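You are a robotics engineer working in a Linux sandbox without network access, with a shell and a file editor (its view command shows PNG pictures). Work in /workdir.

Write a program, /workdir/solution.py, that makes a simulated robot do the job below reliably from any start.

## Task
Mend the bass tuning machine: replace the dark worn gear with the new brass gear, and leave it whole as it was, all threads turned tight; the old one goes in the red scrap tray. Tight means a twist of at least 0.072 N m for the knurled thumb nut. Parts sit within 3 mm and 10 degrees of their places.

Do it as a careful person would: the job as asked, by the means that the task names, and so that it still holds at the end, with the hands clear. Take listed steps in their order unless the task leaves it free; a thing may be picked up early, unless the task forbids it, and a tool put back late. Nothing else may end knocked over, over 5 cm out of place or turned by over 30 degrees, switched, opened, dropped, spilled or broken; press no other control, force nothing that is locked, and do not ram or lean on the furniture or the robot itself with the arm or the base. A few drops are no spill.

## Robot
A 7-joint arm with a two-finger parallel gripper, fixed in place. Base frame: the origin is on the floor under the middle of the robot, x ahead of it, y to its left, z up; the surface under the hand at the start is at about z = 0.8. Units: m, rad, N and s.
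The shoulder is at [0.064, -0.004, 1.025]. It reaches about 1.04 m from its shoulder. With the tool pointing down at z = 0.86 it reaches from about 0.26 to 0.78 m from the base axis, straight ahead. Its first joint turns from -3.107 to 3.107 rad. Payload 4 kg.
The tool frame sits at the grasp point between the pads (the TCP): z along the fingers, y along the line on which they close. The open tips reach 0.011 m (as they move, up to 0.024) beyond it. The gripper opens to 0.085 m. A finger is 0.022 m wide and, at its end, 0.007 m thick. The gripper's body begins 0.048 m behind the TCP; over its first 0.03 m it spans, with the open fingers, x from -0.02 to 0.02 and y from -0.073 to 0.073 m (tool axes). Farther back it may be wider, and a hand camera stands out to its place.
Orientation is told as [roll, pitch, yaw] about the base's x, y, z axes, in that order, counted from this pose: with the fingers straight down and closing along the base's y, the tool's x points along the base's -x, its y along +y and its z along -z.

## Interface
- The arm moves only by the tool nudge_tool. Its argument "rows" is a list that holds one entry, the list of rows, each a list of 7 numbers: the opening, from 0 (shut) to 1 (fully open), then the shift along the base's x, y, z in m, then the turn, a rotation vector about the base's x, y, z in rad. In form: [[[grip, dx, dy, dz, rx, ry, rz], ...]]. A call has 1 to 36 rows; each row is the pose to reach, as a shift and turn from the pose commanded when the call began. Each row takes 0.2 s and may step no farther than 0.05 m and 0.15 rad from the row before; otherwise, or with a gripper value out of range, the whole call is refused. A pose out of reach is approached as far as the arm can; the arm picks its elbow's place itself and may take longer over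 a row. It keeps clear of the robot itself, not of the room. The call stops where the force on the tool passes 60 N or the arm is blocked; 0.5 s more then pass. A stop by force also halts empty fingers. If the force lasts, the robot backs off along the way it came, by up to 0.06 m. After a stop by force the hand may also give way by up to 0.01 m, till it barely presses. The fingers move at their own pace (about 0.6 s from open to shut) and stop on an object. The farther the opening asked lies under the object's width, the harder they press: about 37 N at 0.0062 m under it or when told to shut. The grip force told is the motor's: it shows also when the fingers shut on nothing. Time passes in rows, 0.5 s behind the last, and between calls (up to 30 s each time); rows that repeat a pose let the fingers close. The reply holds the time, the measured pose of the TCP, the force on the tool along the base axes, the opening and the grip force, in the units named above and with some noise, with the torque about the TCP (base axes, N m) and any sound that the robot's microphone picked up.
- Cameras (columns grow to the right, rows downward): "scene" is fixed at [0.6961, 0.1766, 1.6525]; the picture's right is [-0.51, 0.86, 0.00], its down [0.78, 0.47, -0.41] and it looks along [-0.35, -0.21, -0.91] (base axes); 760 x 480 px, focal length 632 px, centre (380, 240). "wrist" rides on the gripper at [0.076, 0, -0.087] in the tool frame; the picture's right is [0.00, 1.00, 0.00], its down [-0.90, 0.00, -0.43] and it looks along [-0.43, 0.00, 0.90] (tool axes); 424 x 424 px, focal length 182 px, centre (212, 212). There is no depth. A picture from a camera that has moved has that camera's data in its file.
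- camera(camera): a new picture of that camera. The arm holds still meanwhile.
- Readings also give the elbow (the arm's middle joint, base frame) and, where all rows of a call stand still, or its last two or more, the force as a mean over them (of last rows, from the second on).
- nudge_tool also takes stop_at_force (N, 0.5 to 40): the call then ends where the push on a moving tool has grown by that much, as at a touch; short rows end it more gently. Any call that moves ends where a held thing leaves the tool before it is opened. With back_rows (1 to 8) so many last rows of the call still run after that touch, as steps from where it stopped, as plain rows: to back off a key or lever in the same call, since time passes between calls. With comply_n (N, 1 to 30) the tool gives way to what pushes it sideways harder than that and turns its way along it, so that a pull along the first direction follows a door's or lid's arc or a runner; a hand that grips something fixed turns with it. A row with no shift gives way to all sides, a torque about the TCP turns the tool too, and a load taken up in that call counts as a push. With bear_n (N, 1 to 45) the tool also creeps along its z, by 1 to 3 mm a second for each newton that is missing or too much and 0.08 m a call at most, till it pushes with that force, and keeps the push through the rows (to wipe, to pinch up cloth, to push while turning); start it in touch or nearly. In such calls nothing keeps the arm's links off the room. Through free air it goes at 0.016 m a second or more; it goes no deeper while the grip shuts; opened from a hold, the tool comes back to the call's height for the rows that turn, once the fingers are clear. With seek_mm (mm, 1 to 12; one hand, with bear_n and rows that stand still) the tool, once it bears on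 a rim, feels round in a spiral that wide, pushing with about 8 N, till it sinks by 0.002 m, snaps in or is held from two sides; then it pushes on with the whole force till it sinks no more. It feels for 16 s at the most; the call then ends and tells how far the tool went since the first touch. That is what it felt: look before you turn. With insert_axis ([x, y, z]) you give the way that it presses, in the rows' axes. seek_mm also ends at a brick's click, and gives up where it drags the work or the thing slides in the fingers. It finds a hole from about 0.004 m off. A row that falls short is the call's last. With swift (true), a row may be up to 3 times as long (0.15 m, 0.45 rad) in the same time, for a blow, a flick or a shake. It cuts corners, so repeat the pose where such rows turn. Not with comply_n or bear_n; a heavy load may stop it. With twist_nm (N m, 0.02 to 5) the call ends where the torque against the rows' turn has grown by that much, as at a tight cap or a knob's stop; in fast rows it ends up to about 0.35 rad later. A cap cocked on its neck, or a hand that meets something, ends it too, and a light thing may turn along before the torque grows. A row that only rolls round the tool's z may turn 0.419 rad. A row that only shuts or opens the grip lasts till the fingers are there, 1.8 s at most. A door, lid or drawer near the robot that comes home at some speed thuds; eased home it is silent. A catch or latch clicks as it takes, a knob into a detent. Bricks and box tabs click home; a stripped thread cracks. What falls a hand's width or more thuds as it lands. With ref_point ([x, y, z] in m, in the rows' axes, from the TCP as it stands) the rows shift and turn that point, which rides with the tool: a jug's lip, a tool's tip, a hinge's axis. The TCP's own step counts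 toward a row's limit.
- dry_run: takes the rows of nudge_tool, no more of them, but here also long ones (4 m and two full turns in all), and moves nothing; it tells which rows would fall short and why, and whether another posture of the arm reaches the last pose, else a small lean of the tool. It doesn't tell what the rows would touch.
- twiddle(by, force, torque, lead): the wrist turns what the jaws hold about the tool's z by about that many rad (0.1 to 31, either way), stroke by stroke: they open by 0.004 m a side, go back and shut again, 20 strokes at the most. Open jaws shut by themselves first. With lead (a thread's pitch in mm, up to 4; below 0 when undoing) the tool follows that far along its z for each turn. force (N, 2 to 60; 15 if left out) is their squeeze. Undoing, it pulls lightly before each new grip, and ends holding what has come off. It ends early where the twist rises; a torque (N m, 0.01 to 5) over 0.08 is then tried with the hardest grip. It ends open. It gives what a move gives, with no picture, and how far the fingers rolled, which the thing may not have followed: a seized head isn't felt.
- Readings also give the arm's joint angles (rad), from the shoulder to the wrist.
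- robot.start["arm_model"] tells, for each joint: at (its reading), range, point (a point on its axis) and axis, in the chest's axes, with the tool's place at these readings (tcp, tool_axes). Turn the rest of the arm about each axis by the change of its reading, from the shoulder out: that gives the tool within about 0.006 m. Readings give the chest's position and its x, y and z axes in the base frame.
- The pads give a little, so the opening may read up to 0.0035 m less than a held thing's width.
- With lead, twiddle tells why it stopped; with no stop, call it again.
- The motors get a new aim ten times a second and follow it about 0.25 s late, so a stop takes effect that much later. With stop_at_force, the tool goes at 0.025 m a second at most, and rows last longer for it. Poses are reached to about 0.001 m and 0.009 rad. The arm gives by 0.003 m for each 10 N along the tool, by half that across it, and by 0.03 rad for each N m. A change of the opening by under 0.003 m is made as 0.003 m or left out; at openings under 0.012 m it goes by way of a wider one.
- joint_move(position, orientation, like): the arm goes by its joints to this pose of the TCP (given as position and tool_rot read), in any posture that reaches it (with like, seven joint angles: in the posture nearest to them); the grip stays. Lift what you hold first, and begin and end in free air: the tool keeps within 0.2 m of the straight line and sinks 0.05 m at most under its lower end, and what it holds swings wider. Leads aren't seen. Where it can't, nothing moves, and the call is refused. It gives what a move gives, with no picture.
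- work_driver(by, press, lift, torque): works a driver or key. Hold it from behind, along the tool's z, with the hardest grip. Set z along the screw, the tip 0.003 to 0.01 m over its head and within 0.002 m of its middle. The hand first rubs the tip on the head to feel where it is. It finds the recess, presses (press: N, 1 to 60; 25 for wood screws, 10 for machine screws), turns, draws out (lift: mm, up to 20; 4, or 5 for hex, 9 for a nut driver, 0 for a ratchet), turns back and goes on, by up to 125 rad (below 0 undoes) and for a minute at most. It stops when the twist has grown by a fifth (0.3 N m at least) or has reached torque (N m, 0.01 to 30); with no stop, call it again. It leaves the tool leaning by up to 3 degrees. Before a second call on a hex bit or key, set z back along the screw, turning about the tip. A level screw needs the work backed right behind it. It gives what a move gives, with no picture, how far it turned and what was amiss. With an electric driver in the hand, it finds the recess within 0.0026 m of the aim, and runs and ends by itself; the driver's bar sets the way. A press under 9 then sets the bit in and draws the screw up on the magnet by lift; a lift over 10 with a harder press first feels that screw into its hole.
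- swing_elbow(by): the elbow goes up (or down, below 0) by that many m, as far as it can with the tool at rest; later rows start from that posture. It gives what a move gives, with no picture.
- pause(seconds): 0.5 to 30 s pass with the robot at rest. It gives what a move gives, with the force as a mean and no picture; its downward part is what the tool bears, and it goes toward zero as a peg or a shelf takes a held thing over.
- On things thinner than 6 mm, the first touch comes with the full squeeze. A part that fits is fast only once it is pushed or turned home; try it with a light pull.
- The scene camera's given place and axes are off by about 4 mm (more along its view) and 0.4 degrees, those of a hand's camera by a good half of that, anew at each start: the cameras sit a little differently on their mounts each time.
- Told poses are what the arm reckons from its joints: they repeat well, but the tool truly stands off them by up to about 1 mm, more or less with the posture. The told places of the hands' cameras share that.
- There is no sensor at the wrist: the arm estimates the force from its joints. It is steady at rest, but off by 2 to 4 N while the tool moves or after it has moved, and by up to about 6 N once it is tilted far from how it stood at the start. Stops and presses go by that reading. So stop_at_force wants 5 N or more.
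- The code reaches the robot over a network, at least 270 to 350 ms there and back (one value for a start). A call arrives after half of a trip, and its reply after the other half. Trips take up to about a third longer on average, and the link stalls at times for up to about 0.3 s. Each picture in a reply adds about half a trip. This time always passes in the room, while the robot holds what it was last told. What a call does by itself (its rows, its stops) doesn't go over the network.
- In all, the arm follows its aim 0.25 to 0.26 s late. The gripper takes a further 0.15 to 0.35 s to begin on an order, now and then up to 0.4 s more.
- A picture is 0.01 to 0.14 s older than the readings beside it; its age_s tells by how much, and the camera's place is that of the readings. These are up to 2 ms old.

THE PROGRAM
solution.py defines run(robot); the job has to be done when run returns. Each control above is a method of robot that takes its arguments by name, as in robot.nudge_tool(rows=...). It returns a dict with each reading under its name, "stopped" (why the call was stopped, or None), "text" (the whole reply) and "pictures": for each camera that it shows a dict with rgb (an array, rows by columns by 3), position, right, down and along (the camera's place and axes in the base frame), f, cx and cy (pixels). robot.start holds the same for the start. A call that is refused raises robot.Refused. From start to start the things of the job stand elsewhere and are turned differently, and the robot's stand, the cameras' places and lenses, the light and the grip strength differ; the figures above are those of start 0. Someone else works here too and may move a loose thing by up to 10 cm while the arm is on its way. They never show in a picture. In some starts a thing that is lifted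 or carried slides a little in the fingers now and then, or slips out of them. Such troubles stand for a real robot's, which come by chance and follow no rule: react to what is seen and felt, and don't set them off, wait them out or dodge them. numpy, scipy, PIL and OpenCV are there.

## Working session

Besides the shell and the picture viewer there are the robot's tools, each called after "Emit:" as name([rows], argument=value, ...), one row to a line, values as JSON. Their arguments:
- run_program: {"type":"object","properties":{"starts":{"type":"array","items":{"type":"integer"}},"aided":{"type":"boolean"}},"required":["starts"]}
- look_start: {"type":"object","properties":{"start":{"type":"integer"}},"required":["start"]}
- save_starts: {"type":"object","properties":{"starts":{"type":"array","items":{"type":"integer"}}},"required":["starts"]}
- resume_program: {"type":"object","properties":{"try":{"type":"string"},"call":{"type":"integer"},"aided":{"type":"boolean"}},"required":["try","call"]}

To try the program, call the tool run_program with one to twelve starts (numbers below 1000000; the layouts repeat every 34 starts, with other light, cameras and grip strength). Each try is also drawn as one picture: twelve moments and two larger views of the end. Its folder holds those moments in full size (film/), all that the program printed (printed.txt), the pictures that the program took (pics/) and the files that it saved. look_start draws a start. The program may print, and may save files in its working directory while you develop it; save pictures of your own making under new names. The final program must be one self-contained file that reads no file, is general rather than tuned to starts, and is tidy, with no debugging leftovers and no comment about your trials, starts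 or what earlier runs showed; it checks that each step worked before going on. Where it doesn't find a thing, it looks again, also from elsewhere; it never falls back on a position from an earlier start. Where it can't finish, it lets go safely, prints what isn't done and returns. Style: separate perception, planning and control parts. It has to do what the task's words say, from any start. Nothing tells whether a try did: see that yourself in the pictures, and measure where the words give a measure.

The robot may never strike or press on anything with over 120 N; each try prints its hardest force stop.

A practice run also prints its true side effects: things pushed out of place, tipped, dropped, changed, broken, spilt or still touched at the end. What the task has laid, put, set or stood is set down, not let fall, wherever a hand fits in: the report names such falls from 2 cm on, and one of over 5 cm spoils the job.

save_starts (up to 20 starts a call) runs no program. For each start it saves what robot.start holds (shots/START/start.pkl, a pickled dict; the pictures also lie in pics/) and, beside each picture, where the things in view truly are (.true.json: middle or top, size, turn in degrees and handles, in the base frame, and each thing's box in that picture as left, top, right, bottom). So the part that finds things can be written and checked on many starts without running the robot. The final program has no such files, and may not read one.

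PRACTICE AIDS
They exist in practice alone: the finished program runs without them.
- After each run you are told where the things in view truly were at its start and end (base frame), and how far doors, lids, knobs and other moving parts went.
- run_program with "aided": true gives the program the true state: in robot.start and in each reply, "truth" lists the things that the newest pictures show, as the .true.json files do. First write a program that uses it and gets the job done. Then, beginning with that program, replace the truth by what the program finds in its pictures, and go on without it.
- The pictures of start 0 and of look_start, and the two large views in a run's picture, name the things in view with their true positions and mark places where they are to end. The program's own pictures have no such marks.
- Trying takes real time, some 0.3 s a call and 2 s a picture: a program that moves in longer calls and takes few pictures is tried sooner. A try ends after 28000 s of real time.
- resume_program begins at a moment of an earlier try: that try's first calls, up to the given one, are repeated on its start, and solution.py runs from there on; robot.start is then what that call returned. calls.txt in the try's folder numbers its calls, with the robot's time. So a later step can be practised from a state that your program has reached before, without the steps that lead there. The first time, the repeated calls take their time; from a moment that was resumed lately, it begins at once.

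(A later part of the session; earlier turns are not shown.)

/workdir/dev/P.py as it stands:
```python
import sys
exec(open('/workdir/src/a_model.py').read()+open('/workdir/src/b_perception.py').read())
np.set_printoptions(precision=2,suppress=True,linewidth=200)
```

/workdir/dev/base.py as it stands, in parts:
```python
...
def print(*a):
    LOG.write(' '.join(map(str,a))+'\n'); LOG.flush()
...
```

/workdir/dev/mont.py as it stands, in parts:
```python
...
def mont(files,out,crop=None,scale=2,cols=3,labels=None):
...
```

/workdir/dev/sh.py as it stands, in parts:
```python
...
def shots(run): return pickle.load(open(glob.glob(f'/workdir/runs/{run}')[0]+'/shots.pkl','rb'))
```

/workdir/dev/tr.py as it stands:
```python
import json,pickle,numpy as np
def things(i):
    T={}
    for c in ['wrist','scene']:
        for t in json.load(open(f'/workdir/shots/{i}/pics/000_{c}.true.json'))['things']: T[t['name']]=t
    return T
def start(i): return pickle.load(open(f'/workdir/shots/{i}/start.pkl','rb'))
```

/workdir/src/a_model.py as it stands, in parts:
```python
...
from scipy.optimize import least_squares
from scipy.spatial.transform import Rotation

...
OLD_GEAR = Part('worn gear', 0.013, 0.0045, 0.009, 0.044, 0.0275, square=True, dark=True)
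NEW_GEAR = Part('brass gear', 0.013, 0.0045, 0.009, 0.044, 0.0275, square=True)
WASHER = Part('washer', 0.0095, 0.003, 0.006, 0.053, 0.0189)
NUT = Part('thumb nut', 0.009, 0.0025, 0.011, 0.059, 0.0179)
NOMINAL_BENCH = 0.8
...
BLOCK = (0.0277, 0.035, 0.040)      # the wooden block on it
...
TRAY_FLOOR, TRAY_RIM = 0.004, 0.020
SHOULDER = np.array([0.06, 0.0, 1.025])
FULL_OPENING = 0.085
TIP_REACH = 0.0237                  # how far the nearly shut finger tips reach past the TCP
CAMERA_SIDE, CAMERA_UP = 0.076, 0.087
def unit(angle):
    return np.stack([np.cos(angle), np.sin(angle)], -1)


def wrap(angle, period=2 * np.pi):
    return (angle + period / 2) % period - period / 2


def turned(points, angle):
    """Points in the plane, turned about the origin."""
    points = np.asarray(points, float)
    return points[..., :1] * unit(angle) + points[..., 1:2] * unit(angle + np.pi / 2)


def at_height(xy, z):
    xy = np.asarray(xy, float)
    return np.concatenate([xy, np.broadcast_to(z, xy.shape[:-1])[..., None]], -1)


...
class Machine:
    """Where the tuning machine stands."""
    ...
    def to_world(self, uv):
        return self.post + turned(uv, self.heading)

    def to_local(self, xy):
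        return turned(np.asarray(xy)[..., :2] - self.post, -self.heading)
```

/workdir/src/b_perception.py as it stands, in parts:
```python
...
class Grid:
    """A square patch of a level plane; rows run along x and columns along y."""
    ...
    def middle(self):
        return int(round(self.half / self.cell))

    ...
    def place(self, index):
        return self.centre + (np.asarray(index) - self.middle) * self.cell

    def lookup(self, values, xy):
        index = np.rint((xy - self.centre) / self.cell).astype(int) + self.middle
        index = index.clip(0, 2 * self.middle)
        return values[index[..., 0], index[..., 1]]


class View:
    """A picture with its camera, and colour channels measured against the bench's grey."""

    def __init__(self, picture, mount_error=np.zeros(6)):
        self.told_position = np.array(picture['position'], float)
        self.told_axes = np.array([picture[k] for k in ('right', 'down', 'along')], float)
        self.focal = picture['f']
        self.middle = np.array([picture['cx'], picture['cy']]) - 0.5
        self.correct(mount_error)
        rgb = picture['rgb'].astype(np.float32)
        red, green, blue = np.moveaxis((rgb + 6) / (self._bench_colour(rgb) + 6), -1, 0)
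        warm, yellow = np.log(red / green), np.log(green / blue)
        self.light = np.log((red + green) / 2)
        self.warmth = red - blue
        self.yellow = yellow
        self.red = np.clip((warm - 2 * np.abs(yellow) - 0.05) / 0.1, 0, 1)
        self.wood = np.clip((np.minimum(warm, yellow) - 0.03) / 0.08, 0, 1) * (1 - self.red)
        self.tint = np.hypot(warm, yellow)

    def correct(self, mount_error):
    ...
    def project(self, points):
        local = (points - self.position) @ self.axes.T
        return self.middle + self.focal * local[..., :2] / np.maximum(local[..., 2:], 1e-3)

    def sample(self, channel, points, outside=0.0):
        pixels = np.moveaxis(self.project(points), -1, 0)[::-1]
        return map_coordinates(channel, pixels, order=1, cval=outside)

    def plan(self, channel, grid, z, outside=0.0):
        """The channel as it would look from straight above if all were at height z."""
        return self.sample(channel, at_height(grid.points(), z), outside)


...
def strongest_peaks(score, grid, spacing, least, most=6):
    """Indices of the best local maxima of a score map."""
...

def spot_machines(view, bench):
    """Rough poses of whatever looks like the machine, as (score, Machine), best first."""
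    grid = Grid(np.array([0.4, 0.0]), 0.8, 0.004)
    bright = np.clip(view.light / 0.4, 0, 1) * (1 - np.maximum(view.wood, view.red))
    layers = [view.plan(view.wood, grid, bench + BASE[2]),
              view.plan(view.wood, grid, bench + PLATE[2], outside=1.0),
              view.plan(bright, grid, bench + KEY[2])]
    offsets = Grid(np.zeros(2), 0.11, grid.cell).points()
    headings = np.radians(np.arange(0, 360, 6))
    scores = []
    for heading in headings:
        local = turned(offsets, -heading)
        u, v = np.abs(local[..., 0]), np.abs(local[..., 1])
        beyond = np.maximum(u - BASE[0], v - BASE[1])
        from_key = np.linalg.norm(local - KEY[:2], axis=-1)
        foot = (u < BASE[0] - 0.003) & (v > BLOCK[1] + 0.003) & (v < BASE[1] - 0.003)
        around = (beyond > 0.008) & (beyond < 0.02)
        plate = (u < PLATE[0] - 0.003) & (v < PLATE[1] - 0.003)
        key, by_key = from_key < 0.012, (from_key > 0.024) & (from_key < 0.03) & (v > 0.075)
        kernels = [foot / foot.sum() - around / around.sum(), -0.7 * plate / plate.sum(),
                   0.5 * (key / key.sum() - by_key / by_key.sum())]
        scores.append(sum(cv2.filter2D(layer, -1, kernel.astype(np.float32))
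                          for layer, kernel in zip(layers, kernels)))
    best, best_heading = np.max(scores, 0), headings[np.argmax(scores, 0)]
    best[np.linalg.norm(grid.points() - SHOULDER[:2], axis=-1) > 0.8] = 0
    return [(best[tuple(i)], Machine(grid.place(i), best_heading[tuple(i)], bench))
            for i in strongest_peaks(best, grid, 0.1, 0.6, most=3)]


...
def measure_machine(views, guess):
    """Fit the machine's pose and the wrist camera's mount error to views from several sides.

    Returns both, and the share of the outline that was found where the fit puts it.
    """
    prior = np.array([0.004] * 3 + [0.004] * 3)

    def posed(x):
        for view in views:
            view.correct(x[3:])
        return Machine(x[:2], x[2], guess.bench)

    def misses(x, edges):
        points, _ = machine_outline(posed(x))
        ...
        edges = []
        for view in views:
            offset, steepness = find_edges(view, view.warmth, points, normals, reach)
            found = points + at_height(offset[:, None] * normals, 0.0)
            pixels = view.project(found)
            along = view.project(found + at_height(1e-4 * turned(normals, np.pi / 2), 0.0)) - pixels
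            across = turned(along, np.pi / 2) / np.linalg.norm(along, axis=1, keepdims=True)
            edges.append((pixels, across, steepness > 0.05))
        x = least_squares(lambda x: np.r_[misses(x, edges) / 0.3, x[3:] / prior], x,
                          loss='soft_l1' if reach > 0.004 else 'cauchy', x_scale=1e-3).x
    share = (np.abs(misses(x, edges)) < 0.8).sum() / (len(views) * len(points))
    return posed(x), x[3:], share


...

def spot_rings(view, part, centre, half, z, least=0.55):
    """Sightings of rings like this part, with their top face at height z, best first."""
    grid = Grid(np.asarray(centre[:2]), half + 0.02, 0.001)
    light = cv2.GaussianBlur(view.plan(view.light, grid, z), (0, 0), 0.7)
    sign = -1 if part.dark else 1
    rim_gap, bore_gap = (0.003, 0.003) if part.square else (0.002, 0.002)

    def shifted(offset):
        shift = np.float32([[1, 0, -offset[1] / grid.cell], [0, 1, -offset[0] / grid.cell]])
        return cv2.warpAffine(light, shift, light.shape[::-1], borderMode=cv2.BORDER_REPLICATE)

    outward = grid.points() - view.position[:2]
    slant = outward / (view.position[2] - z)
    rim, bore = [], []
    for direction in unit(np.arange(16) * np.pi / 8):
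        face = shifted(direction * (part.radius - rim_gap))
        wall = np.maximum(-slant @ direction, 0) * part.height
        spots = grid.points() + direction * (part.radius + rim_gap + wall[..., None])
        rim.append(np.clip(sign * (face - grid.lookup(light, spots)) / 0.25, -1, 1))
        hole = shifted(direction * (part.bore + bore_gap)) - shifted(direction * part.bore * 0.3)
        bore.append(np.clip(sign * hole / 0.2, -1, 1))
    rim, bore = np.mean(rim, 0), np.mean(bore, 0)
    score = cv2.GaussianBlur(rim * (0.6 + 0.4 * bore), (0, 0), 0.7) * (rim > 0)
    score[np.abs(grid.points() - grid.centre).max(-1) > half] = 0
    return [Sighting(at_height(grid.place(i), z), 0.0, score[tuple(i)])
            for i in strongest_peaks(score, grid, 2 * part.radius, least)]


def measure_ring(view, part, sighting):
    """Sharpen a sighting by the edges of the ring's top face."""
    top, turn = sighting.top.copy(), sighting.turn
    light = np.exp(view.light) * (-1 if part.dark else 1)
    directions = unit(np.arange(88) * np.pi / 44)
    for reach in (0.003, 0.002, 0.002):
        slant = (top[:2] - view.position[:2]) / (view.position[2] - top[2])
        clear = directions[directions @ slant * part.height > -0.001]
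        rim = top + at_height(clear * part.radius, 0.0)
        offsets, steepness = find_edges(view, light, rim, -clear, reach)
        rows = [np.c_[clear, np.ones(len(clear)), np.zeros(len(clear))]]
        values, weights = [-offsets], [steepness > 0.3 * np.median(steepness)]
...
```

View /workdir/view/a.png

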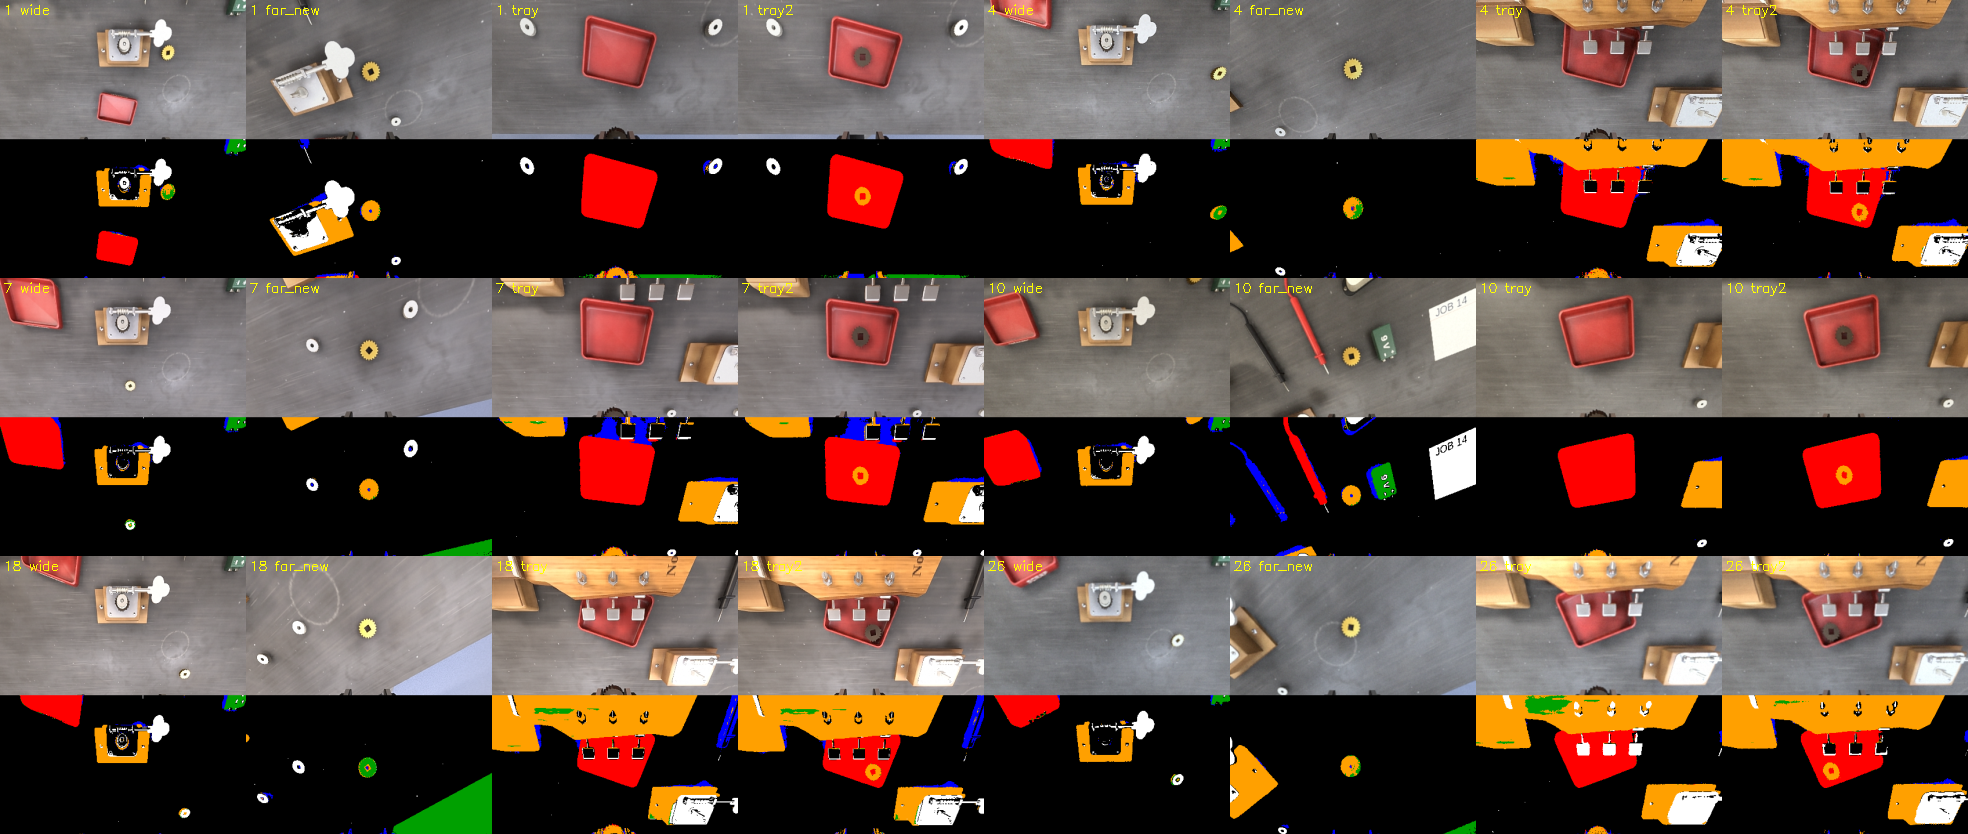

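```bash
cd /workdir/dev; python - <<'E'
from tr import *
import numpy as np
for i in range(34):
    T=things(i); m=np.array(T['dark worn gear']['centre'][:2]); th=np.radians(T['dark worn gear']['yaw']+90)
    R=np.array([[np.cos(th),np.sin(th)],[-np.sin(th),np.cos(th)]])
    f=lambda p: np.round(R@(np.array(p[:2])-m)*1000).astype(int)
    t=T.get('red scrap tray') or T.get('scrap'); 
    if t is None: print(i,'no tray',list(T)); continue
    c=f(t.get('centre') or t['top']); a=np.radians(t['yaw'])-th
    print(i,'gear',f(T['new brass gear']['centre']),'r %.3f'%np.hypot(T['new brass gear']['centre'][0]-.06,T['new brass gear']['centre'][1]),'tray',c,int(np.degrees(a)%180),'min u %.0f'%(c[0]-abs(np.cos(a))*31-abs(np.sin(a))*18.5))
A=[start(i) for i in range(34)]
print(A[0]['arm_model'])
print(np.min([a['position'] for a in A],0),np.max([a['position'] for a in A],0), np.abs([a['tool_rot'][:2] for a in A]).max())
E
```

```text
0 gear [-66 -54] r 0.447 tray [  7 176] 58 min u -25
1 gear [ -4 -99] r 0.579 tray [-137   19] 78 min u -162
2 gear [-77 -16] r 0.514 tray [ 86 163] 54 min u 53
3 gear [-101 -160] r 0.470 tray [  3 291] 86 min u -18
4 gear [ -50 -265] r 0.653 tray [ 78 154] 77 min u 53
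5 gear [ -93 -155] r 0.630 tray [ -7 198] 72 min u -34
6 gear [  74 -175] r 0.725 tray [  4 272] 81 min u -19
7 gear [-132  -20] r 0.496 tray [ 41 179] 83 min u 19
8 gear [-110  -39] r 0.509 tray [ 12 275] 101 min u -12
9 gear [ -29 -125] r 0.585 tray [ 49 143] 121 min u 17
10 gear [  86 -167] r 0.798 tray [ 14 205] 100 min u -10
11 gear [   4 -115] r 0.658 tray [  1 179] 105 min u -25
12 gear [-110  -55] r 0.446 tray [ 19 227] 111 min u -9
13 gear [-97   0] r 0.508 tray [  8 144] 69 min u -20
14 gear [-114   -5] r 0.446 tray [ 80 124] 98 min u 57
15 gear [-85 -87] r 0.629 tray [ -9 181] 121 min u -41
16 gear [-111 -222] r 0.528 tray [ 17 182] 74 min u -9
17 gear [ -93 -218] r 0.550 tray [ 43 143] 122 min u 11
18 gear [-163 -182] r 0.471 tray [ 85 130] 72 min u 58
19 gear [-87  -8] r 0.568 tray [-11 166] 108 min u -38
20 gear [-127  -94] r 0.494 tray [-13 289] 90 min u -32
21 gear [-133  -30] r 0.377 tray [ 45 144] 81 min u 22
22 gear [-111  -37] r 0.569 tray [ -9 244] 100 min u -33
23 gear [-118  -36] r 0.404 tray [ -2 154] 98 min u -25
24 gear [-99 -12] r 0.416 tray [  6 147] 101 min u -18
25 gear [  37 -162] r 0.622 tray [ 60 134] 94 min u 39
26 gear [ -75 -177] r 0.573 tray [ 82 147] 110 min u 54
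27 gear [-113   -3] r 0.548 tray [ 30 193] 96 min u 8
28 gear [  -1 -150] r 0.600 tray [ 32 137] 103 min u 7
29 gear [ -11 -174] r 0.581 tray [ 17 294] 58 min u -15
30 gear [ -23 -230] r 0.684 tray [-133   32] 59 min u -165
31 gear [-146 -223] r 0.574 tray [ 70 155] 123 min u 38
32 gear [  -6 -107] r 0.644 tray [ 36 148] 87 min u 16
33 gear [-167 -158] r 0.524 tray [  5 286] 124 min u -28
{'at': [0.83741, 0.57718, 1.64742, 1.49871, -0.57893, 1.67237, -2.38342], 'range': [[-3.05433, 3.05433], [-2.19911, 2.19911], [-3.05433, 3.05433], [0.03491, 2.53073], [-3.05433, 3.05433], [-2.04204, 2.04204], [-3.05433, 3.05433]], 'point': [[0.06, 0.0, -0.1284], [0.064, -0.0036, 0.0], [0.1456, 0.0774, 0.1763], [0.2263, 0.1663, 0.3491], [0.3808, 0.0274, 0.3669], [0.4575, -0.0449, 0.3777], [0.4577, -0.0448, 0.2103]], 'axis': [[0.0, 0.0, 1.0], [-0.7429, 0.6694, 0.0], [-0.3653, -0.4054, -0.838], [0.6161, 0.5696, -0.5441], [-0.7223, 0.684, -0.102], [0.6875, 0.7261, 0.0002], [-0.0006, 0.0003, 1.0]], 'slides': [False, False, False, False, False, False, False], 'tcp': [0.4578, -0.0449, 0.0682], 'tool_axes': [[-1.0, 0.0, -0.0006], [0.0, 1.0, -0.0003], [0.0006, -0.0003, -1.0]]}
[ 0.0625 -0.4046  1.0649] [0.5278 0.4317 1.1672] 0.003
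```

```bash
cd /workdir/src; python - <<'E'
s=open('b_perception.py').read()
s=s.replace('''    def __init__(self, picture, mount_error=np.zeros(6)):
''','''    def __init__(self, picture, mount_error=np.zeros(6), on_wrist=False):
''')
s=s.replace('''        self.yellow = yellow
''','')
s=s.replace('''        self.tint = np.hypot(warm, yellow)
''','''        self.brown = self.wood * np.clip((0.15 - self.light) / 0.2, 0, 1)
        self.tint = np.hypot(warm, yellow)
        self.unhidden = np.ones_like(self.light)
        if on_wrist:
            self.unhidden[int(self.middle[1] + 0.05 * self.focal):] = 0     # the fingers' rows

    def showing(self, part):
        """The channel in which this part's face stands out as bright."""
        return 0.5 * self.brown if part.dark else self.light
''')
s=s.replace('''def spot_machines(view, bench):
    """Rough poses of whatever looks like the machine, as (score, Machine), best first."""
    grid = Grid(np.array([0.4, 0.0]), 0.8, 0.004)
''','''def spot_machines(view, bench, centre, radius):
    """Rough poses of whatever looks like the machine near centre, best first."""
    grid = Grid(centre, radius + 0.11, 0.004)
''')
s=s.replace('''    best[np.linalg.norm(grid.points() - SHOULDER[:2], axis=-1) > 0.8] = 0
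    return [(best[tuple(i)], Machine(grid.place(i), best_heading[tuple(i)], bench))
            for i in strongest_peaks(best, grid, 0.1, 0.6, most=3)]
''','''    best[np.linalg.norm(grid.points() - centre, axis=-1) > radius] = 0
    return [Machine(grid.place(i), best_heading[tuple(i)], bench)
            for i in strongest_peaks(best, grid, 0.1, 0.7, most=2)]
''')
s=s.replace('''def spot_rings(view, part, centre, half, z, least=0.55):''','''def spot_rings(view, part, centre, half, z, least):''')
s=s.replace('''    light = cv2.GaussianBlur(view.plan(view.light, grid, z), (0, 0), 0.7)
    sign = -1 if part.dark else 1
''','''    light = cv2.GaussianBlur(view.plan(view.showing(part), grid, z), (0, 0), 0.7)
''')
s=s.replace('''    outward = grid.points() - view.position[:2]
    slant = outward / (view.position[2] - z)
''','''    points = grid.points()
    slant = (points - view.position[:2]) / (view.position[2] - z)
''')
s=s.replace("spots = grid.points() + direction","spots = points + direction")
s=s.replace("np.clip(sign * (face - grid.lookup(light, spots)) / 0.25, -1, 1)","np.clip((face - grid.lookup(light, spots)) / 0.25, -1, 1)")
s=s.replace("np.clip(sign * hole / 0.2, -1, 1)","np.clip(hole / 0.2, -1, 1)")
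s=s.replace("score[np.abs(grid.points() - grid.centre).max(-1) > half] = 0","score[np.abs(points - grid.centre).max(-1) > half] = 0")
s=s.replace("light = np.exp(view.light) * (-1 if part.dark else 1)","light = np.exp(view.showing(part))")
s=s.replace("prior = np.array([0.004] * 3 + [0.004] * 3)","usual_error = 0.004")
s=s.replace("x[3:] / prior]","x[3:] / usual_error]")
s+='''# ---- The tray and whatever else stands about ----

def disc(radius, grid):
    size = 2 * int(round(radius / grid.cell)) + 1
    return cv2.getStructuringElement(cv2.MORPH_ELLIPSE, (size, size))


def spot_trays(view, machine):
    """Places near the machine with a broad patch of plain red, best first."""
    grid = Grid(machine.post, 0.45, 0.003)
    red = view.plan(view.red, grid, machine.bench + TRAY_RIM / 2)
    score = cv2.GaussianBlur(red, (0, 0), 0.014 / grid.cell)
    return [grid.place(i) for i in strongest_peaks(score, grid, 0.1, 0.4, most=3)]


def measure_tray(view, machine, near):
    """The outline of as much of the tray as shows from above, or None."""
    grid = Grid(near, 0.15, 0.001)
    red = (view.plan(view.red * view.unhidden, grid, machine.bench + TRAY_RIM) > 0.5)
    red = cv2.morphologyEx(red.astype(np.uint8), cv2.MORPH_OPEN, disc(0.001, grid))
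    outlines = []
    for contour in cv2.findContours(red, cv2.RETR_EXTERNAL, cv2.CHAIN_APPROX_SIMPLE)[0]:
        hull = cv2.convexHull(contour)
        short, long = np.sort(cv2.minAreaRect(hull)[1]) * grid.cell
        solid = cv2.contourArea(contour) > 0.6 * cv2.contourArea(hull)
        if solid and 0.03 < short < 0.1 and long < 0.13:
            outlines.append(grid.place(hull[:, 0, ::-1]))
    return min(outlines, key=lambda o: np.linalg.norm(o.mean(0) - near), default=None)


def depth_inside(outline, xy):
    """How far a point lies inside an outline; below zero outside it."""
    return cv2.pointPolygonTest(np.float32(outline * 1000), tuple(xy * 1000.0), True) / 1000


def machine_boxes(machine):
    """The machine as upright boxes: (u from, u to, v from, v to, height of top)."""
    return [(-BASE[0], BASE[0], -BASE[1], BASE[1], BASE[2]),
            (-BLOCK[0], BLOCK[0], -BLOCK[1], BLOCK[1], PLATE[2]),
            (0.013, 0.026, -0.066, 0.026, 0.054),
            (KEY[0] - 0.018, KEY[0] + 0.018, KEY[1] - 0.008, KEY[1] + 0.016, 0.051),
            (KEY[0] - 0.009, KEY[0] + 0.009, KEY[1] - 0.018, KEY[1], 0.051),
            (-0.010, 0.010, -0.010, 0.010, NUT.top)]


def find_obstacles(view, machine, centre, half):
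    """Points on the tops of all that stands on the bench around centre.

    The machine is known by its shape. The rest gets a height by its look: broad wood is the
    guitar, with pegs all round it; bright metal stands higher than dark or coloured things.
    """
    grid = Grid(np.asarray(centre[:2]), half, 0.002)
    unexplained = view.unhidden.copy()
    points = []
    for u0, u1, v0, v1, top in machine_boxes(machine):
        steps = [np.linspace(a, b, int((b - a) / 0.003) + 2) for a, b in ((u0, u1), (v0, v1))]
        xy = machine.to_world(np.stack(np.meshgrid(*steps), -1).reshape(-1, 2))
        points.append(at_height(xy, machine.bench + top))
        corners = machine.to_world([(u, v) for u in (u0 - 0.003, u1 + 0.003)
                                    for v in (v0 - 0.003, v1 + 0.003)])
        under = top - 0.012 if v0 < -BASE[1] else 0.0
        pixels = view.project(np.vstack([at_height(corners, machine.bench + z)
                                         for z in (under, top)]))
        cv2.fillConvexPoly(unexplained, cv2.convexHull(np.int32(pixels.clip(-9999, 9999))), 0)

    def cells(mask, height, least_radius):
        seen = view.plan(mask * unexplained, grid, machine.bench + height) > 0.5
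        return cv2.morphologyEx(seen.astype(np.uint8), cv2.MORPH_OPEN, disc(least_radius, grid))

    guitar = cells(view.wood, 0.05, 0.008)
    guitar[view.plan(view.brown, grid, machine.bench + 0.05) > 0.9] &= cells(view.wood, 0.05, 0.02)[
        view.plan(view.brown, grid, machine.bench + 0.05) > 0.9]
    low = ((view.tint > 0.16) | (view.light < -0.7)) & (view.red < 0.5)
    layers = [(guitar, 0.06), (cv2.dilate(guitar, disc(0.024, grid)), 0.036),
              (cells((view.light > 0.55) & (view.tint < 0.16), 0.02, 0.002), 0.02),
              (cells(low, 0.015, 0.002), 0.018), (cells(view.red, TRAY_RIM, 0.002), TRAY_RIM)]
    points += [at_height(grid.points()[mask > 0], machine.bench + z) for mask, z in layers]
    points = np.vstack(points)
    return points[np.abs(points[:, :2] - grid.centre).max(1) <= half]


'''
open('b_perception.py','w').write(s)
E
```

```text
(no output)
```

```bash
cd /workdir/src; python - <<'E'
s=open('b_perception.py').read()
a=s.index("    guitar = cells(view.wood, 0.05, 0.008)"); b=s.index("    low = ((view.tint")
s=s[:a]+'''    _, labels, boxes, _ = cv2.connectedComponentsWithStats(cells(view.wood, 0.05, 0.002))
    broad = boxes[:, 2:4].max(1) * grid.cell > 0.04
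    guitar = (broad[labels] & (labels > 0)).astype(np.uint8)
'''+s[b:]
s=s.replace('''    grid = Grid(np.asarray(centre[:2]), half, 0.002)
    unexplained''','''    grid = Grid(np.asarray(centre[:2]), half + 0.04, 0.002)
    unexplained''')
s=s.replace("def machine_boxes(machine):","def machine_boxes():").replace("in machine_boxes(machine):","in machine_boxes():")
open('b_perception.py','w').write(s)
E
cat > c_planning.py <<'E'
# ======================================================================================
# Planning
# ======================================================================================

TIP_GAP = 0.0015                    # finger tips end this far over a held part's underside
GRIP_HEIGHT = TIP_REACH + TIP_GAP   # so the TCP stands this far over that underside
ELBOW_ROOM = 0.011                  # how much wider than a part the jaws open to take it


@dataclass(frozen=True)
class Pose:
    """A pose of the TCP: turned by yaw about the vertical, then leaned by a level rotation vector."""
    position: np.ndarray
    yaw: float
    lean: np.ndarray

    @property
    def xy(self):
        return self.position[:2]

    @property
    def rotation(self):
        return Rotation.from_rotvec([*self.lean, 0]) * Rotation.from_rotvec([0, 0, self.yaw])

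    @property
    def up(self):
        return self.rotation.apply([0, 0, 1])

    def backed_off(self, distance):
        return replace(self, position=self.position + distance * self.up)

    def at(self, z):
        return replace(self, position=at_height(self.xy, z))


def upright(xy, z, yaw):
    return Pose(at_height(xy, z), yaw, np.zeros(2))


def azimuth(xy):
    return np.arctan2(xy[1] - SHOULDER[1], xy[0] - SHOULDER[0])


def easy_yaw(xy):
    """The yaw at which the last joint is in the middle of its range."""
    return azimuth(xy) + np.pi


def in_reach(pose):
    wrist = pose.position + 0.31 * pose.up
    return np.linalg.norm(wrist - SHOULDER) < 0.722 and np.linalg.norm(pose.xy - SHOULDER[:2]) > 0.22


def reaching(xy, z, yaw):
    """The pose at this place, leaned outward just as far as reaching it takes."""
    pose = upright(xy, z, yaw)
    for angle in np.arange(0, 0.5, 0.01):
        pose = replace(pose, lean=angle * unit(azimuth(xy) - np.pi / 2))
        if np.linalg.norm(pose.position + 0.31 * pose.up - SHOULDER) < 0.722:
            break
    return pose


def camera_over(xy, z, yaw=None):
    """The pose that puts the wrist camera at height z straight over a place."""
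    yaw = easy_yaw(xy) if yaw is None else yaw
    return reaching(xy + CAMERA_SIDE * unit(yaw), z - CAMERA_UP, yaw)


def clearance(obstacles, pose, opening):
    """The least gap between the hand at this pose and the obstacles; below zero they overlap."""
    if not len(obstacles):
        return np.inf
    x, y, z = ((obstacles - pose.position) @ pose.rotation.as_matrix()).T
    over_tips, half = z + TIP_REACH, opening / 2
    tiers = [(0.0, 0.0, 0.011, half + 0.008), (0.018, 0.0, 0.0135, half + 0.022),
             (0.036, 0.0, 0.0195, half + 0.034), (0.06, 0.0, 0.02, 0.073),
             (0.09, -0.03, 0.075, 0.073)]
    return min(np.maximum(np.maximum(np.abs(x - middle) - half_x, np.abs(y) - half_y),
                          start - over_tips).min() for start, middle, half_x, half_y in tiers)


def grasp_pose(xy, support, yaw, tilt=0.0, aside=0.0):
    """The pose that grips a part lying at xy, leaned by tilt about the line the jaws close on."""
    pose = Pose(at_height(xy + aside * unit(yaw), support), yaw, tilt * unit(yaw + np.pi / 2))
    tips = pose.position + [0, 0, TIP_GAP + 0.011 * np.sin(abs(tilt))]
    return replace(pose, position=tips + TIP_REACH * pose.up)


@dataclass(frozen=True)
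class Grasp:
    pose: Pose
    true_to_post: bool      # the part can go from this grip straight onto the post


def plan_grasp(part, sighting, obstacles):
    """The best way to take a part that lies flat, or None if the hand fits nowhere."""
    support = sighting.top[2] - part.height
    distance = np.linalg.norm(obstacles[:, :2] - sighting.xy, axis=1)
    own = (distance < part.radius + 0.006) & (obstacles[:, 2] < support + 0.021)
    obstacles = obstacles[~own & (obstacles[:, 2] > support + 0.001)]
    easy = easy_yaw(sighting.xy)
    first = easy + wrap(sighting.turn - easy, np.pi / 2) if part.square else easy
    most_tilt = 0.3 if part.height > 0.008 else 0.15
    best, best_cost = None, np.inf
    for step in range(-12, 13):
        yaw = first + step * np.pi / 12
        if abs(yaw - easy) > 2.0:
            continue
        for tilt in np.linspace(-most_tilt, most_tilt, 7):
            for aside in (0.0, -0.005, 0.005):
                pose = grasp_pose(sighting.xy, support, yaw, tilt, aside)
                direct = abs(tilt) < 0.01 and aside == 0 and not (part.square and step % 6)
                cost = 0.1 * abs(yaw - easy) + 2 * abs(tilt) + 60 * abs(aside) + (not direct)
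                if cost >= best_cost or not in_reach(pose.backed_off(0.04)):
                    continue
                gap = clearance(obstacles, pose, part.width + ELBOW_ROOM)
                cost += 100 * max(0.0, 0.008 - gap) + 1000 * max(0.0, 0.002 - gap)
                if gap > -0.002 and cost < best_cost:
                    best, best_cost = Grasp(pose, direct), cost
    return best


def plan_parking(view, machine, obstacles, avoid):
    """A free place in easy reach on the near side of the machine, or None."""
    places = machine.to_world(Grid(np.array([-0.13, 0.0]), 0.22, 0.01).points().reshape(-1, 2))
    local = machine.to_local(places)
    reach = np.linalg.norm(places - SHOULDER[:2], axis=1)
    places = places[(local[:, 0] < -0.08) & (local[:, 0] > -0.2) & (reach > 0.33) & (reach < 0.68)]
    rims = at_height(places[:, None] + 0.035 * unit(np.arange(8) * np.pi / 4), machine.bench)
    places = places[(view.sample(view.unhidden, rims) > 0.5).all(1)]
    things = np.vstack([obstacles[:, :2], np.reshape(avoid, (-1, 2))])
    room = cKDTree(things).query(places)[0]
    cost = np.linalg.norm(places - machine.post, axis=1) + 6 * np.maximum(0, 0.07 - room)
    cost[room < 0.04] = np.inf
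    return places[cost.argmin()] if np.isfinite(cost).any() else None


def plan_scrapping(outline, obstacles, machine):
    """The pose at which to let go of the worn gear in the tray, or None if it finds no room.

    The gear goes down to the tray's floor where the fingers fit in beside it. Where the
    guitar overhangs too much of the tray for that, the finger tips stop just over the rim.
    """
    opening = OLD_GEAR.width + 0.006
    edge = np.vstack([np.linspace(a, b, int(np.linalg.norm(b - a) / 0.003) + 2)
                      for a, b in zip(outline, np.roll(outline, 1, 0))])
    middle = edge.mean(0)
    wall = at_height(edge + 0.003 * unit(np.arctan2(*(middle - edge).T[::-1])), machine.bench + TRAY_RIM)
    high = obstacles[obstacles[:, 2] > machine.bench + TRAY_RIM + 0.001]
    places = Grid(middle, 0.05, 0.002).points().reshape(-1, 2)
    inside = np.array([depth_inside(outline, xy) for xy in places]) - 0.016
    overhang = cKDTree(high[:, :2]).query(places)[0] - 0.014 if len(high) else np.inf
    room = np.minimum(inside, overhang)
    order = np.argsort(-room + 0.05 * np.linalg.norm(places - middle, axis=1))
    order = order[room[order] > -0.002][:40]
    for height, things, least in ((TRAY_FLOOR, np.vstack([high, wall]), 0.003),
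                                  (TRAY_RIM, high, 0.001), (TRAY_RIM, high, -0.002)):
        for turn in (0.0, 0.4, -0.4, 0.8, -0.8):
            for xy in places[order]:
                pose = reaching(xy, machine.bench + 0.07, machine.heading + np.pi + turn)
                lowest = machine.bench + height + 0.016 * np.linalg.norm(pose.lean)
                pose = pose.at(lowest).backed_off(GRIP_HEIGHT)
                if clearance(things, pose, opening) > least:
                    return pose
    return None


E
cat > d_control.py <<'E'
# ======================================================================================
# Control
# ======================================================================================

THREAD_PITCH_MM = 0.8
TIGHT_NM = 0.17         # well over the 0.072 N m asked for, well under what harms the thread
TRAVEL = 0.105          # TCP height over the bench at which a held part clears everything
ATTEMPTS = 6


class Failure(Exception):
    """The job can't go on."""


class Dropped(Exception):
    """The part is not, or no longer, between the fingers."""


class Arm:
    """Moves the hand to absolute poses and watches over what it holds."""

    def __init__(self, robot):
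        self.robot = robot
        self.reading = robot.start
        self.opening = FULL_OPENING
        self.held = None
        self._take_measured_pose()

    @property
    def position(self):
        return np.array(self.reading['position'], float)

    @property
    def measured(self):
        rotation = Rotation.from_euler('xyz', self.reading['tool_rot'])
        up = rotation.apply([0, 0, 1])
        lean = np.array([-up[1], up[0]]) / np.sinc(np.arccos(min(up[2], 1.0)) / np.pi)
        yaw = (Rotation.from_rotvec([*lean, 0]).inv() * rotation).as_rotvec()[2]
        by_joint = easy_yaw(self.position) + self.reading['joint angles'][6]
        return Pose(self.position, by_joint + wrap(yaw - by_joint), lean)

    def _take_measured_pose(self):
        self.aim = self.measured
        self._calls = 1

    def move(self, goal=None, opening=None, step=0.035, hold=0, **options):
        """Go to a pose on an arc about the arm's base; returns why it was stopped, if it was."""
        start = self.aim
        if goal is None:
            goal = start
        elif goal.yaw != start.yaw:
            goal = replace(goal, yaw=easy_yaw(goal.xy) + wrap(goal.yaw - easy_yaw(goal.xy)))
        if opening is not None:
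            self.opening = opening
        path = self._path(start, goal, step)
        path += path[-1:] * hold
        batch = 36 if abs(goal.yaw - start.yaw) < 2.5 else 18
        for first in range(0, len(path), batch):
            poses = path[first:first + batch]
            undo = self.aim.rotation.inv()
            rows = [[self.opening / FULL_OPENING, *(pose.position - self.aim.position),
                     *(pose.rotation * undo).as_rotvec()] for pose in poses]
            self.reading = self.robot.nudge_tool(rows=[np.array(rows).tolist()], **options)
            if self.reading['stopped'] or 'bear_n' in options:
                self._take_measured_pose()
                break
            # Rows count from the commanded pose, which isn't told: track it through the readings.
            self._calls = min(self._calls + 1, 4)
            drift = (self.position - poses[-1].position) / self._calls
            self.aim = replace(poses[-1], position=poses[-1].position + drift)
        self._check_hold()
        return self.reading['stopped']

    @staticmethod
    def _path(start, goal, step):
        a, b = (np.r_[np.linalg.norm(p.xy - SHOULDER[:2]), azimuth(p.xy), p.position[2], p.yaw, p.lean]
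                for p in (start, goal))
        change = b - a
        length = np.linalg.norm(change[:3] * [1, max(a[0], b[0]), 1])
        turn = abs(change[3]) + np.linalg.norm(change[4:])
        count = int(max(1, np.ceil(length / step), np.ceil(turn / 0.14)))
        return [Pose(at_height(SHOULDER[:2] + q[0] * unit(q[1]), q[2]), q[3], q[4:])
                for q in np.linspace(a, b, count + 1)[1:]]

    def _check_hold(self):
        if self.held is None:
            return
        left = 'left the tool' in (self.reading['stopped'] or '')
        if left or self.reading['gripper_width'] < self.held.width - 0.012:
            self.held = None
            raise Dropped

    def go(self, goal, opening=None):
        """Move through free air; anything in the way is a failure."""
        for _ in range(2):
            stopped = self.move(goal, opening)
            if np.linalg.norm(self.position - goal.position) < 0.006:
                return
        raise Failure(f'the arm did not get to {np.round(goal.position, 3)}: {stopped}')

    def feel(self, goal, force=5):
        """Creep toward a pose; True if something was touched on the way."""
        return bool(self.move(goal, step=0.002, hold=1, stop_at_force=force))

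    def set_opening(self, opening):
        self.move(opening=opening, hold=3)

    def grip(self, part):
        self.set_opening(0.0)
        self.held = part
        self._check_hold()

    def release(self, room=ELBOW_ROOM):
        width, self.held = self.reading['gripper_width'], None
        self.set_opening(min(width + room, FULL_OPENING))

    def twiddle(self, **options):
        self.reading = self.robot.twiddle(**options)
        self.opening = self.reading['gripper_width']
        self._take_measured_pose()
        return self.reading['stopped'] or '', self.reading['fingers rolled']

    def wait(self, seconds):
        self.reading = self.robot.pause(seconds=seconds)


class Job:
    """The repair, step by step."""

    def __init__(self, robot):
        self.robot = robot
        self.arm = Arm(robot)
        self.machine = None
        self.mount_error = np.zeros(6)
        self.tray = None                # where the tray was last seen
        self.last_seen = {}             # part -> where it last lay off the post
        self.on_post = {NUT, WASHER, OLD_GEAR}
        self.in_hand_offset = np.zeros(2)

    def steps(self):
        return [('find the tuning machine', self.find_machine),
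                ('find the brass gear and the scrap tray', self.take_stock),
                ('take off the thumb nut', lambda: self.take_off(NUT, self.park)),
                ('take off the washer', lambda: self.take_off(WASHER, self.park)),
                ('put the worn gear in the scrap tray', lambda: self.take_off(OLD_GEAR, self.scrap)),
                ('fit the brass gear', lambda: self.fit(NEW_GEAR)),
                ('fit the washer', lambda: self.fit(WASHER)),
                ('fit the thumb nut and turn it tight', lambda: self.fit(NUT))]

    # ---- Getting about and looking ----

    @property
    def bench(self):
        return self.machine.bench if self.machine else NOMINAL_BENCH

    @property
    def work_yaw(self):
        """The yaw at which the fingers close along the worm, clear of it."""
        return self.machine.heading + np.pi

    def rise(self):
        aim, z = self.arm.aim, self.bench + TRAVEL
        if aim.position[2] < z - 0.005:
            clear = aim.backed_off(min(0.03, z - aim.position[2]))
            self.arm.move(clear, step=0.005)
            top = aim.backed_off((z - aim.position[2]) / aim.up[2])
            self.arm.go(top if in_reach(top) else reaching(top.xy, z, top.yaw))

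    def travel(self, pose, opening=None):
        self.rise()
        self.arm.go(pose, opening)

    def over_post(self, opening=None):
        self.travel(reaching(self.machine.post, self.bench + TRAVEL, self.work_yaw), opening)

    def look(self, camera='wrist'):
        picture = self.robot.camera(camera=camera)['pictures'][camera]
        return View(picture, self.mount_error, True) if camera == 'wrist' else View(picture)

    def look_down_on(self, xy, height=0.192, yaw=None):
        self.travel(camera_over(xy, self.bench + height, yaw))
        return self.look()

    def survey(self):
        """Ever more pictures of the bench: from the scene camera, and from the hand at several places."""
        yield self.look('scene')
        if self.machine:
            places = self.machine.to_world([(-0.08, 0), (-0.05, -0.2), (-0.05, 0.2), (0.08, -0.1),
                                            (-0.18, -0.1), (-0.18, 0.15)])
        else:
            places = SHOULDER[:2] + 0.55 * unit(azimuth(self.arm.position) * 0.3
                                                + np.array([0, 0.55, 1.1, -0.55, -1.1]))
        for xy in places:
            pose = camera_over(xy, self.bench + (0.27 if self.machine else 0.36))
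            if in_reach(pose):
                self.travel(pose)
                yield self.look()
                yield self.look('scene')

    # ---- Finding things ----

    def find_machine(self):
        for view in self.survey():
            for guess in spot_machines(view, NOMINAL_BENCH, SHOULDER[:2] + [0.25, 0], 0.75):
                if in_reach(upright(guess.post, NOMINAL_BENCH + 0.09, 0.0)) and self.confirm_machine(guess):
                    return
        raise Failure('the tuning machine is nowhere to be seen')

    def confirm_machine(self, guess):
        """Measure the machine from above and by touch, which also calibrates the wrist camera."""
        side = np.sign(self.arm.aim.yaw - easy_yaw(self.arm.aim.xy)) or 1.0
        first_yaw = easy_yaw(guess.post) + side * np.pi / 2
        self.travel(camera_over(guess.post, max(self.arm.position[2] + CAMERA_UP - 0.1, guess.bench + 0.26),
                                first_yaw), FULL_OPENING)
        views = [self.look_down_on(guess.post, yaw=first_yaw)]
        nearer = spot_machines(views[0], guess.bench, guess.post, 0.03)
        if not nearer:
            return False
        guess = nearer[0]
        views += [self.look_down_on(guess.post, yaw=first_yaw - side * turn) for turn in (np.pi / 2, np.pi)]
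        machine, _, share = max((measure_machine(views, replace(guess, heading=guess.heading + flip))
                                 for flip in (0.0, np.pi)), key=lambda fit: fit[2])
        if share < 0.8:
            return False
        self.machine = machine
        bench = machine.bench + self.feel_stack(NUT.top - 0.015) - NUT.top
        if abs(bench - machine.bench) > 0.012:
            raise Failure('no thumb nut can be felt on the post')
        self.machine, self.mount_error, _ = measure_machine(views, replace(machine, bench=bench))
        return True

    def feel_stack(self, lowest=OLD_GEAR.seat - 0.003):
        """How high over the bench the parts on the post reach, felt on both sides of the stud."""
        self.over_post()
        self.arm.set_opening(0.012)
        self.arm.feel(upright(self.machine.post, self.bench + lowest + TIP_REACH, self.work_yaw))
        return self.arm.position[2] - TIP_REACH - self.bench

    def take_stock(self):
        self.find_tray()
        self.find_loose(NEW_GEAR)

    def find_tray(self):
        """Look down on the tray; returns the picture and the tray's outline."""
        def guesses():
            if self.tray is not None:
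                yield self.tray
            for view in self.survey():
                yield from spot_trays(view, self.machine)

        for xy in guesses():
            for _ in range(3):
                pose = camera_over(xy, self.bench + 0.2, self.work_yaw)
                if not in_reach(pose) or self.machine.to_local(xy)[0] > 0.16:
                    break
                self.travel(pose)
                view = self.look()
                outline = measure_tray(view, self.machine, xy)
                if outline is None:
                    break
                middle = (outline.min(0) + outline.max(0)) / 2
                if np.linalg.norm(middle - xy) < 0.02:
                    self.tray = middle
                    return view, outline
                xy = middle
        raise Failure('the scrap tray is nowhere to be seen')

    def loose_rings(self, view, part, centre, half, least):
        """Sightings of the part, leaving out the stack on the post and its known look-alike."""
        twin = self.last_seen.get({WASHER: NUT, NUT: WASHER}.get(part))
        return [s for s in spot_rings(view, part, centre, half, self.bench + part.height, least)
                if np.any(np.abs(self.machine.to_local(s.xy)) > BLOCK[:2])
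                and (twin is None or np.linalg.norm(s.xy - twin) > 0.014)]

    def find_loose(self, part):
        """Look down on a part that lies off the post; returns the picture and the sighting."""
        def guesses():
            if part in self.last_seen:
                yield self.last_seen[part]
            for view in self.survey():
                sightings = self.loose_rings(view, part, self.machine.to_world((-0.07, 0)), 0.36, 0.75)
                yield from (s.xy for s in sightings[:2])

        tried = []
        for xy in guesses():
            if any(np.linalg.norm(xy - other) < 0.02 for other in tried):
                continue
            for _ in range(3):
                if not in_reach(camera_over(xy, self.bench + 0.192)) or self.machine.to_local(xy)[0] > 0.2:
                    break
                tried.append(xy)
                view = self.look_down_on(xy)
                sightings = self.loose_rings(view, part, xy, 0.11, 0.8)
                if not sightings:
                    break
                best = max(sightings, key=lambda s: s.score - np.linalg.norm(s.xy - xy))
                if np.linalg.norm(best.xy - xy) < 0.02:
                    best = measure_ring(view, part, best)
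                    self.last_seen[part] = best.xy
                    return view, best
                xy = best.xy
        raise Failure(f'the {part.name} is nowhere to be seen')

    # ---- Taking and putting down ----

    def take(self, part, for_post=False):
        if part in self.on_post:
            self.take_from_post(part)
        else:
            self.pick_up(part, for_post)

    def take_from_post(self, part):
        top = self.feel_stack()
        if top < part.seat + 0.003:
            self.on_post.discard(part)
            raise Dropped
        underside = self.bench + max(top - part.height, part.seat)
        pose = upright(self.machine.post, underside + GRIP_HEIGHT, self.work_yaw)
        self.arm.move(pose.at(self.arm.position[2] + 0.004))
        self.arm.set_opening(part.width + ELBOW_ROOM)
        if self.arm.feel(pose) and self.arm.position[2] > pose.position[2] + 0.002:
            raise Dropped
        if part is NUT:
            self.undo_nut(pose)
        self.arm.grip(part)
        self.on_post.discard(part)
        self.arm.move(self.arm.aim.at(self.bench + TRAVEL), step=0.004)

    def undo_nut(self, pose):
        undone = 0.0
        for _ in range(8):
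            stopped, rolled = self.arm.twiddle(by=-25.0, lead=-THREAD_PITCH_MM, force=20)
            if 'come off' in stopped:
                return
            if 'hold nothing' in stopped:
                raise Dropped
            undone = min(undone - rolled * THREAD_PITCH_MM / 2000 / np.pi, 0.005)
            self.arm.move(replace(pose.at(pose.position[2] + undone), yaw=self.arm.aim.yaw))
        raise Failure('the thumb nut does not come off')

    def pick_up(self, part, for_post):
        """Take a loose part; for the post, set it down and take it anew till the grip is true."""
        opening = part.width + ELBOW_ROOM
        for _ in range(ATTEMPTS):
            view, sighting = self.find_loose(part)
            obstacles = find_obstacles(view, self.machine, sighting.xy, 0.11)
            grasp = plan_grasp(part, sighting, obstacles)
            if grasp is None:
                raise Failure(f'the hand finds no room round the {part.name}')
            high = grasp.pose.backed_off(TRAVEL - GRIP_HEIGHT)
            self.travel(high if in_reach(high) else reaching(high.xy, high.position[2], high.yaw), opening)
            self.arm.go(grasp.pose.backed_off(0.04))
            if self.arm.feel(grasp.pose.backed_off(0.02)):
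                continue
            view = self.look()
            again = spot_rings(view, part, sighting.xy, 0.005, sighting.top[2], 0.6)
            if not again:
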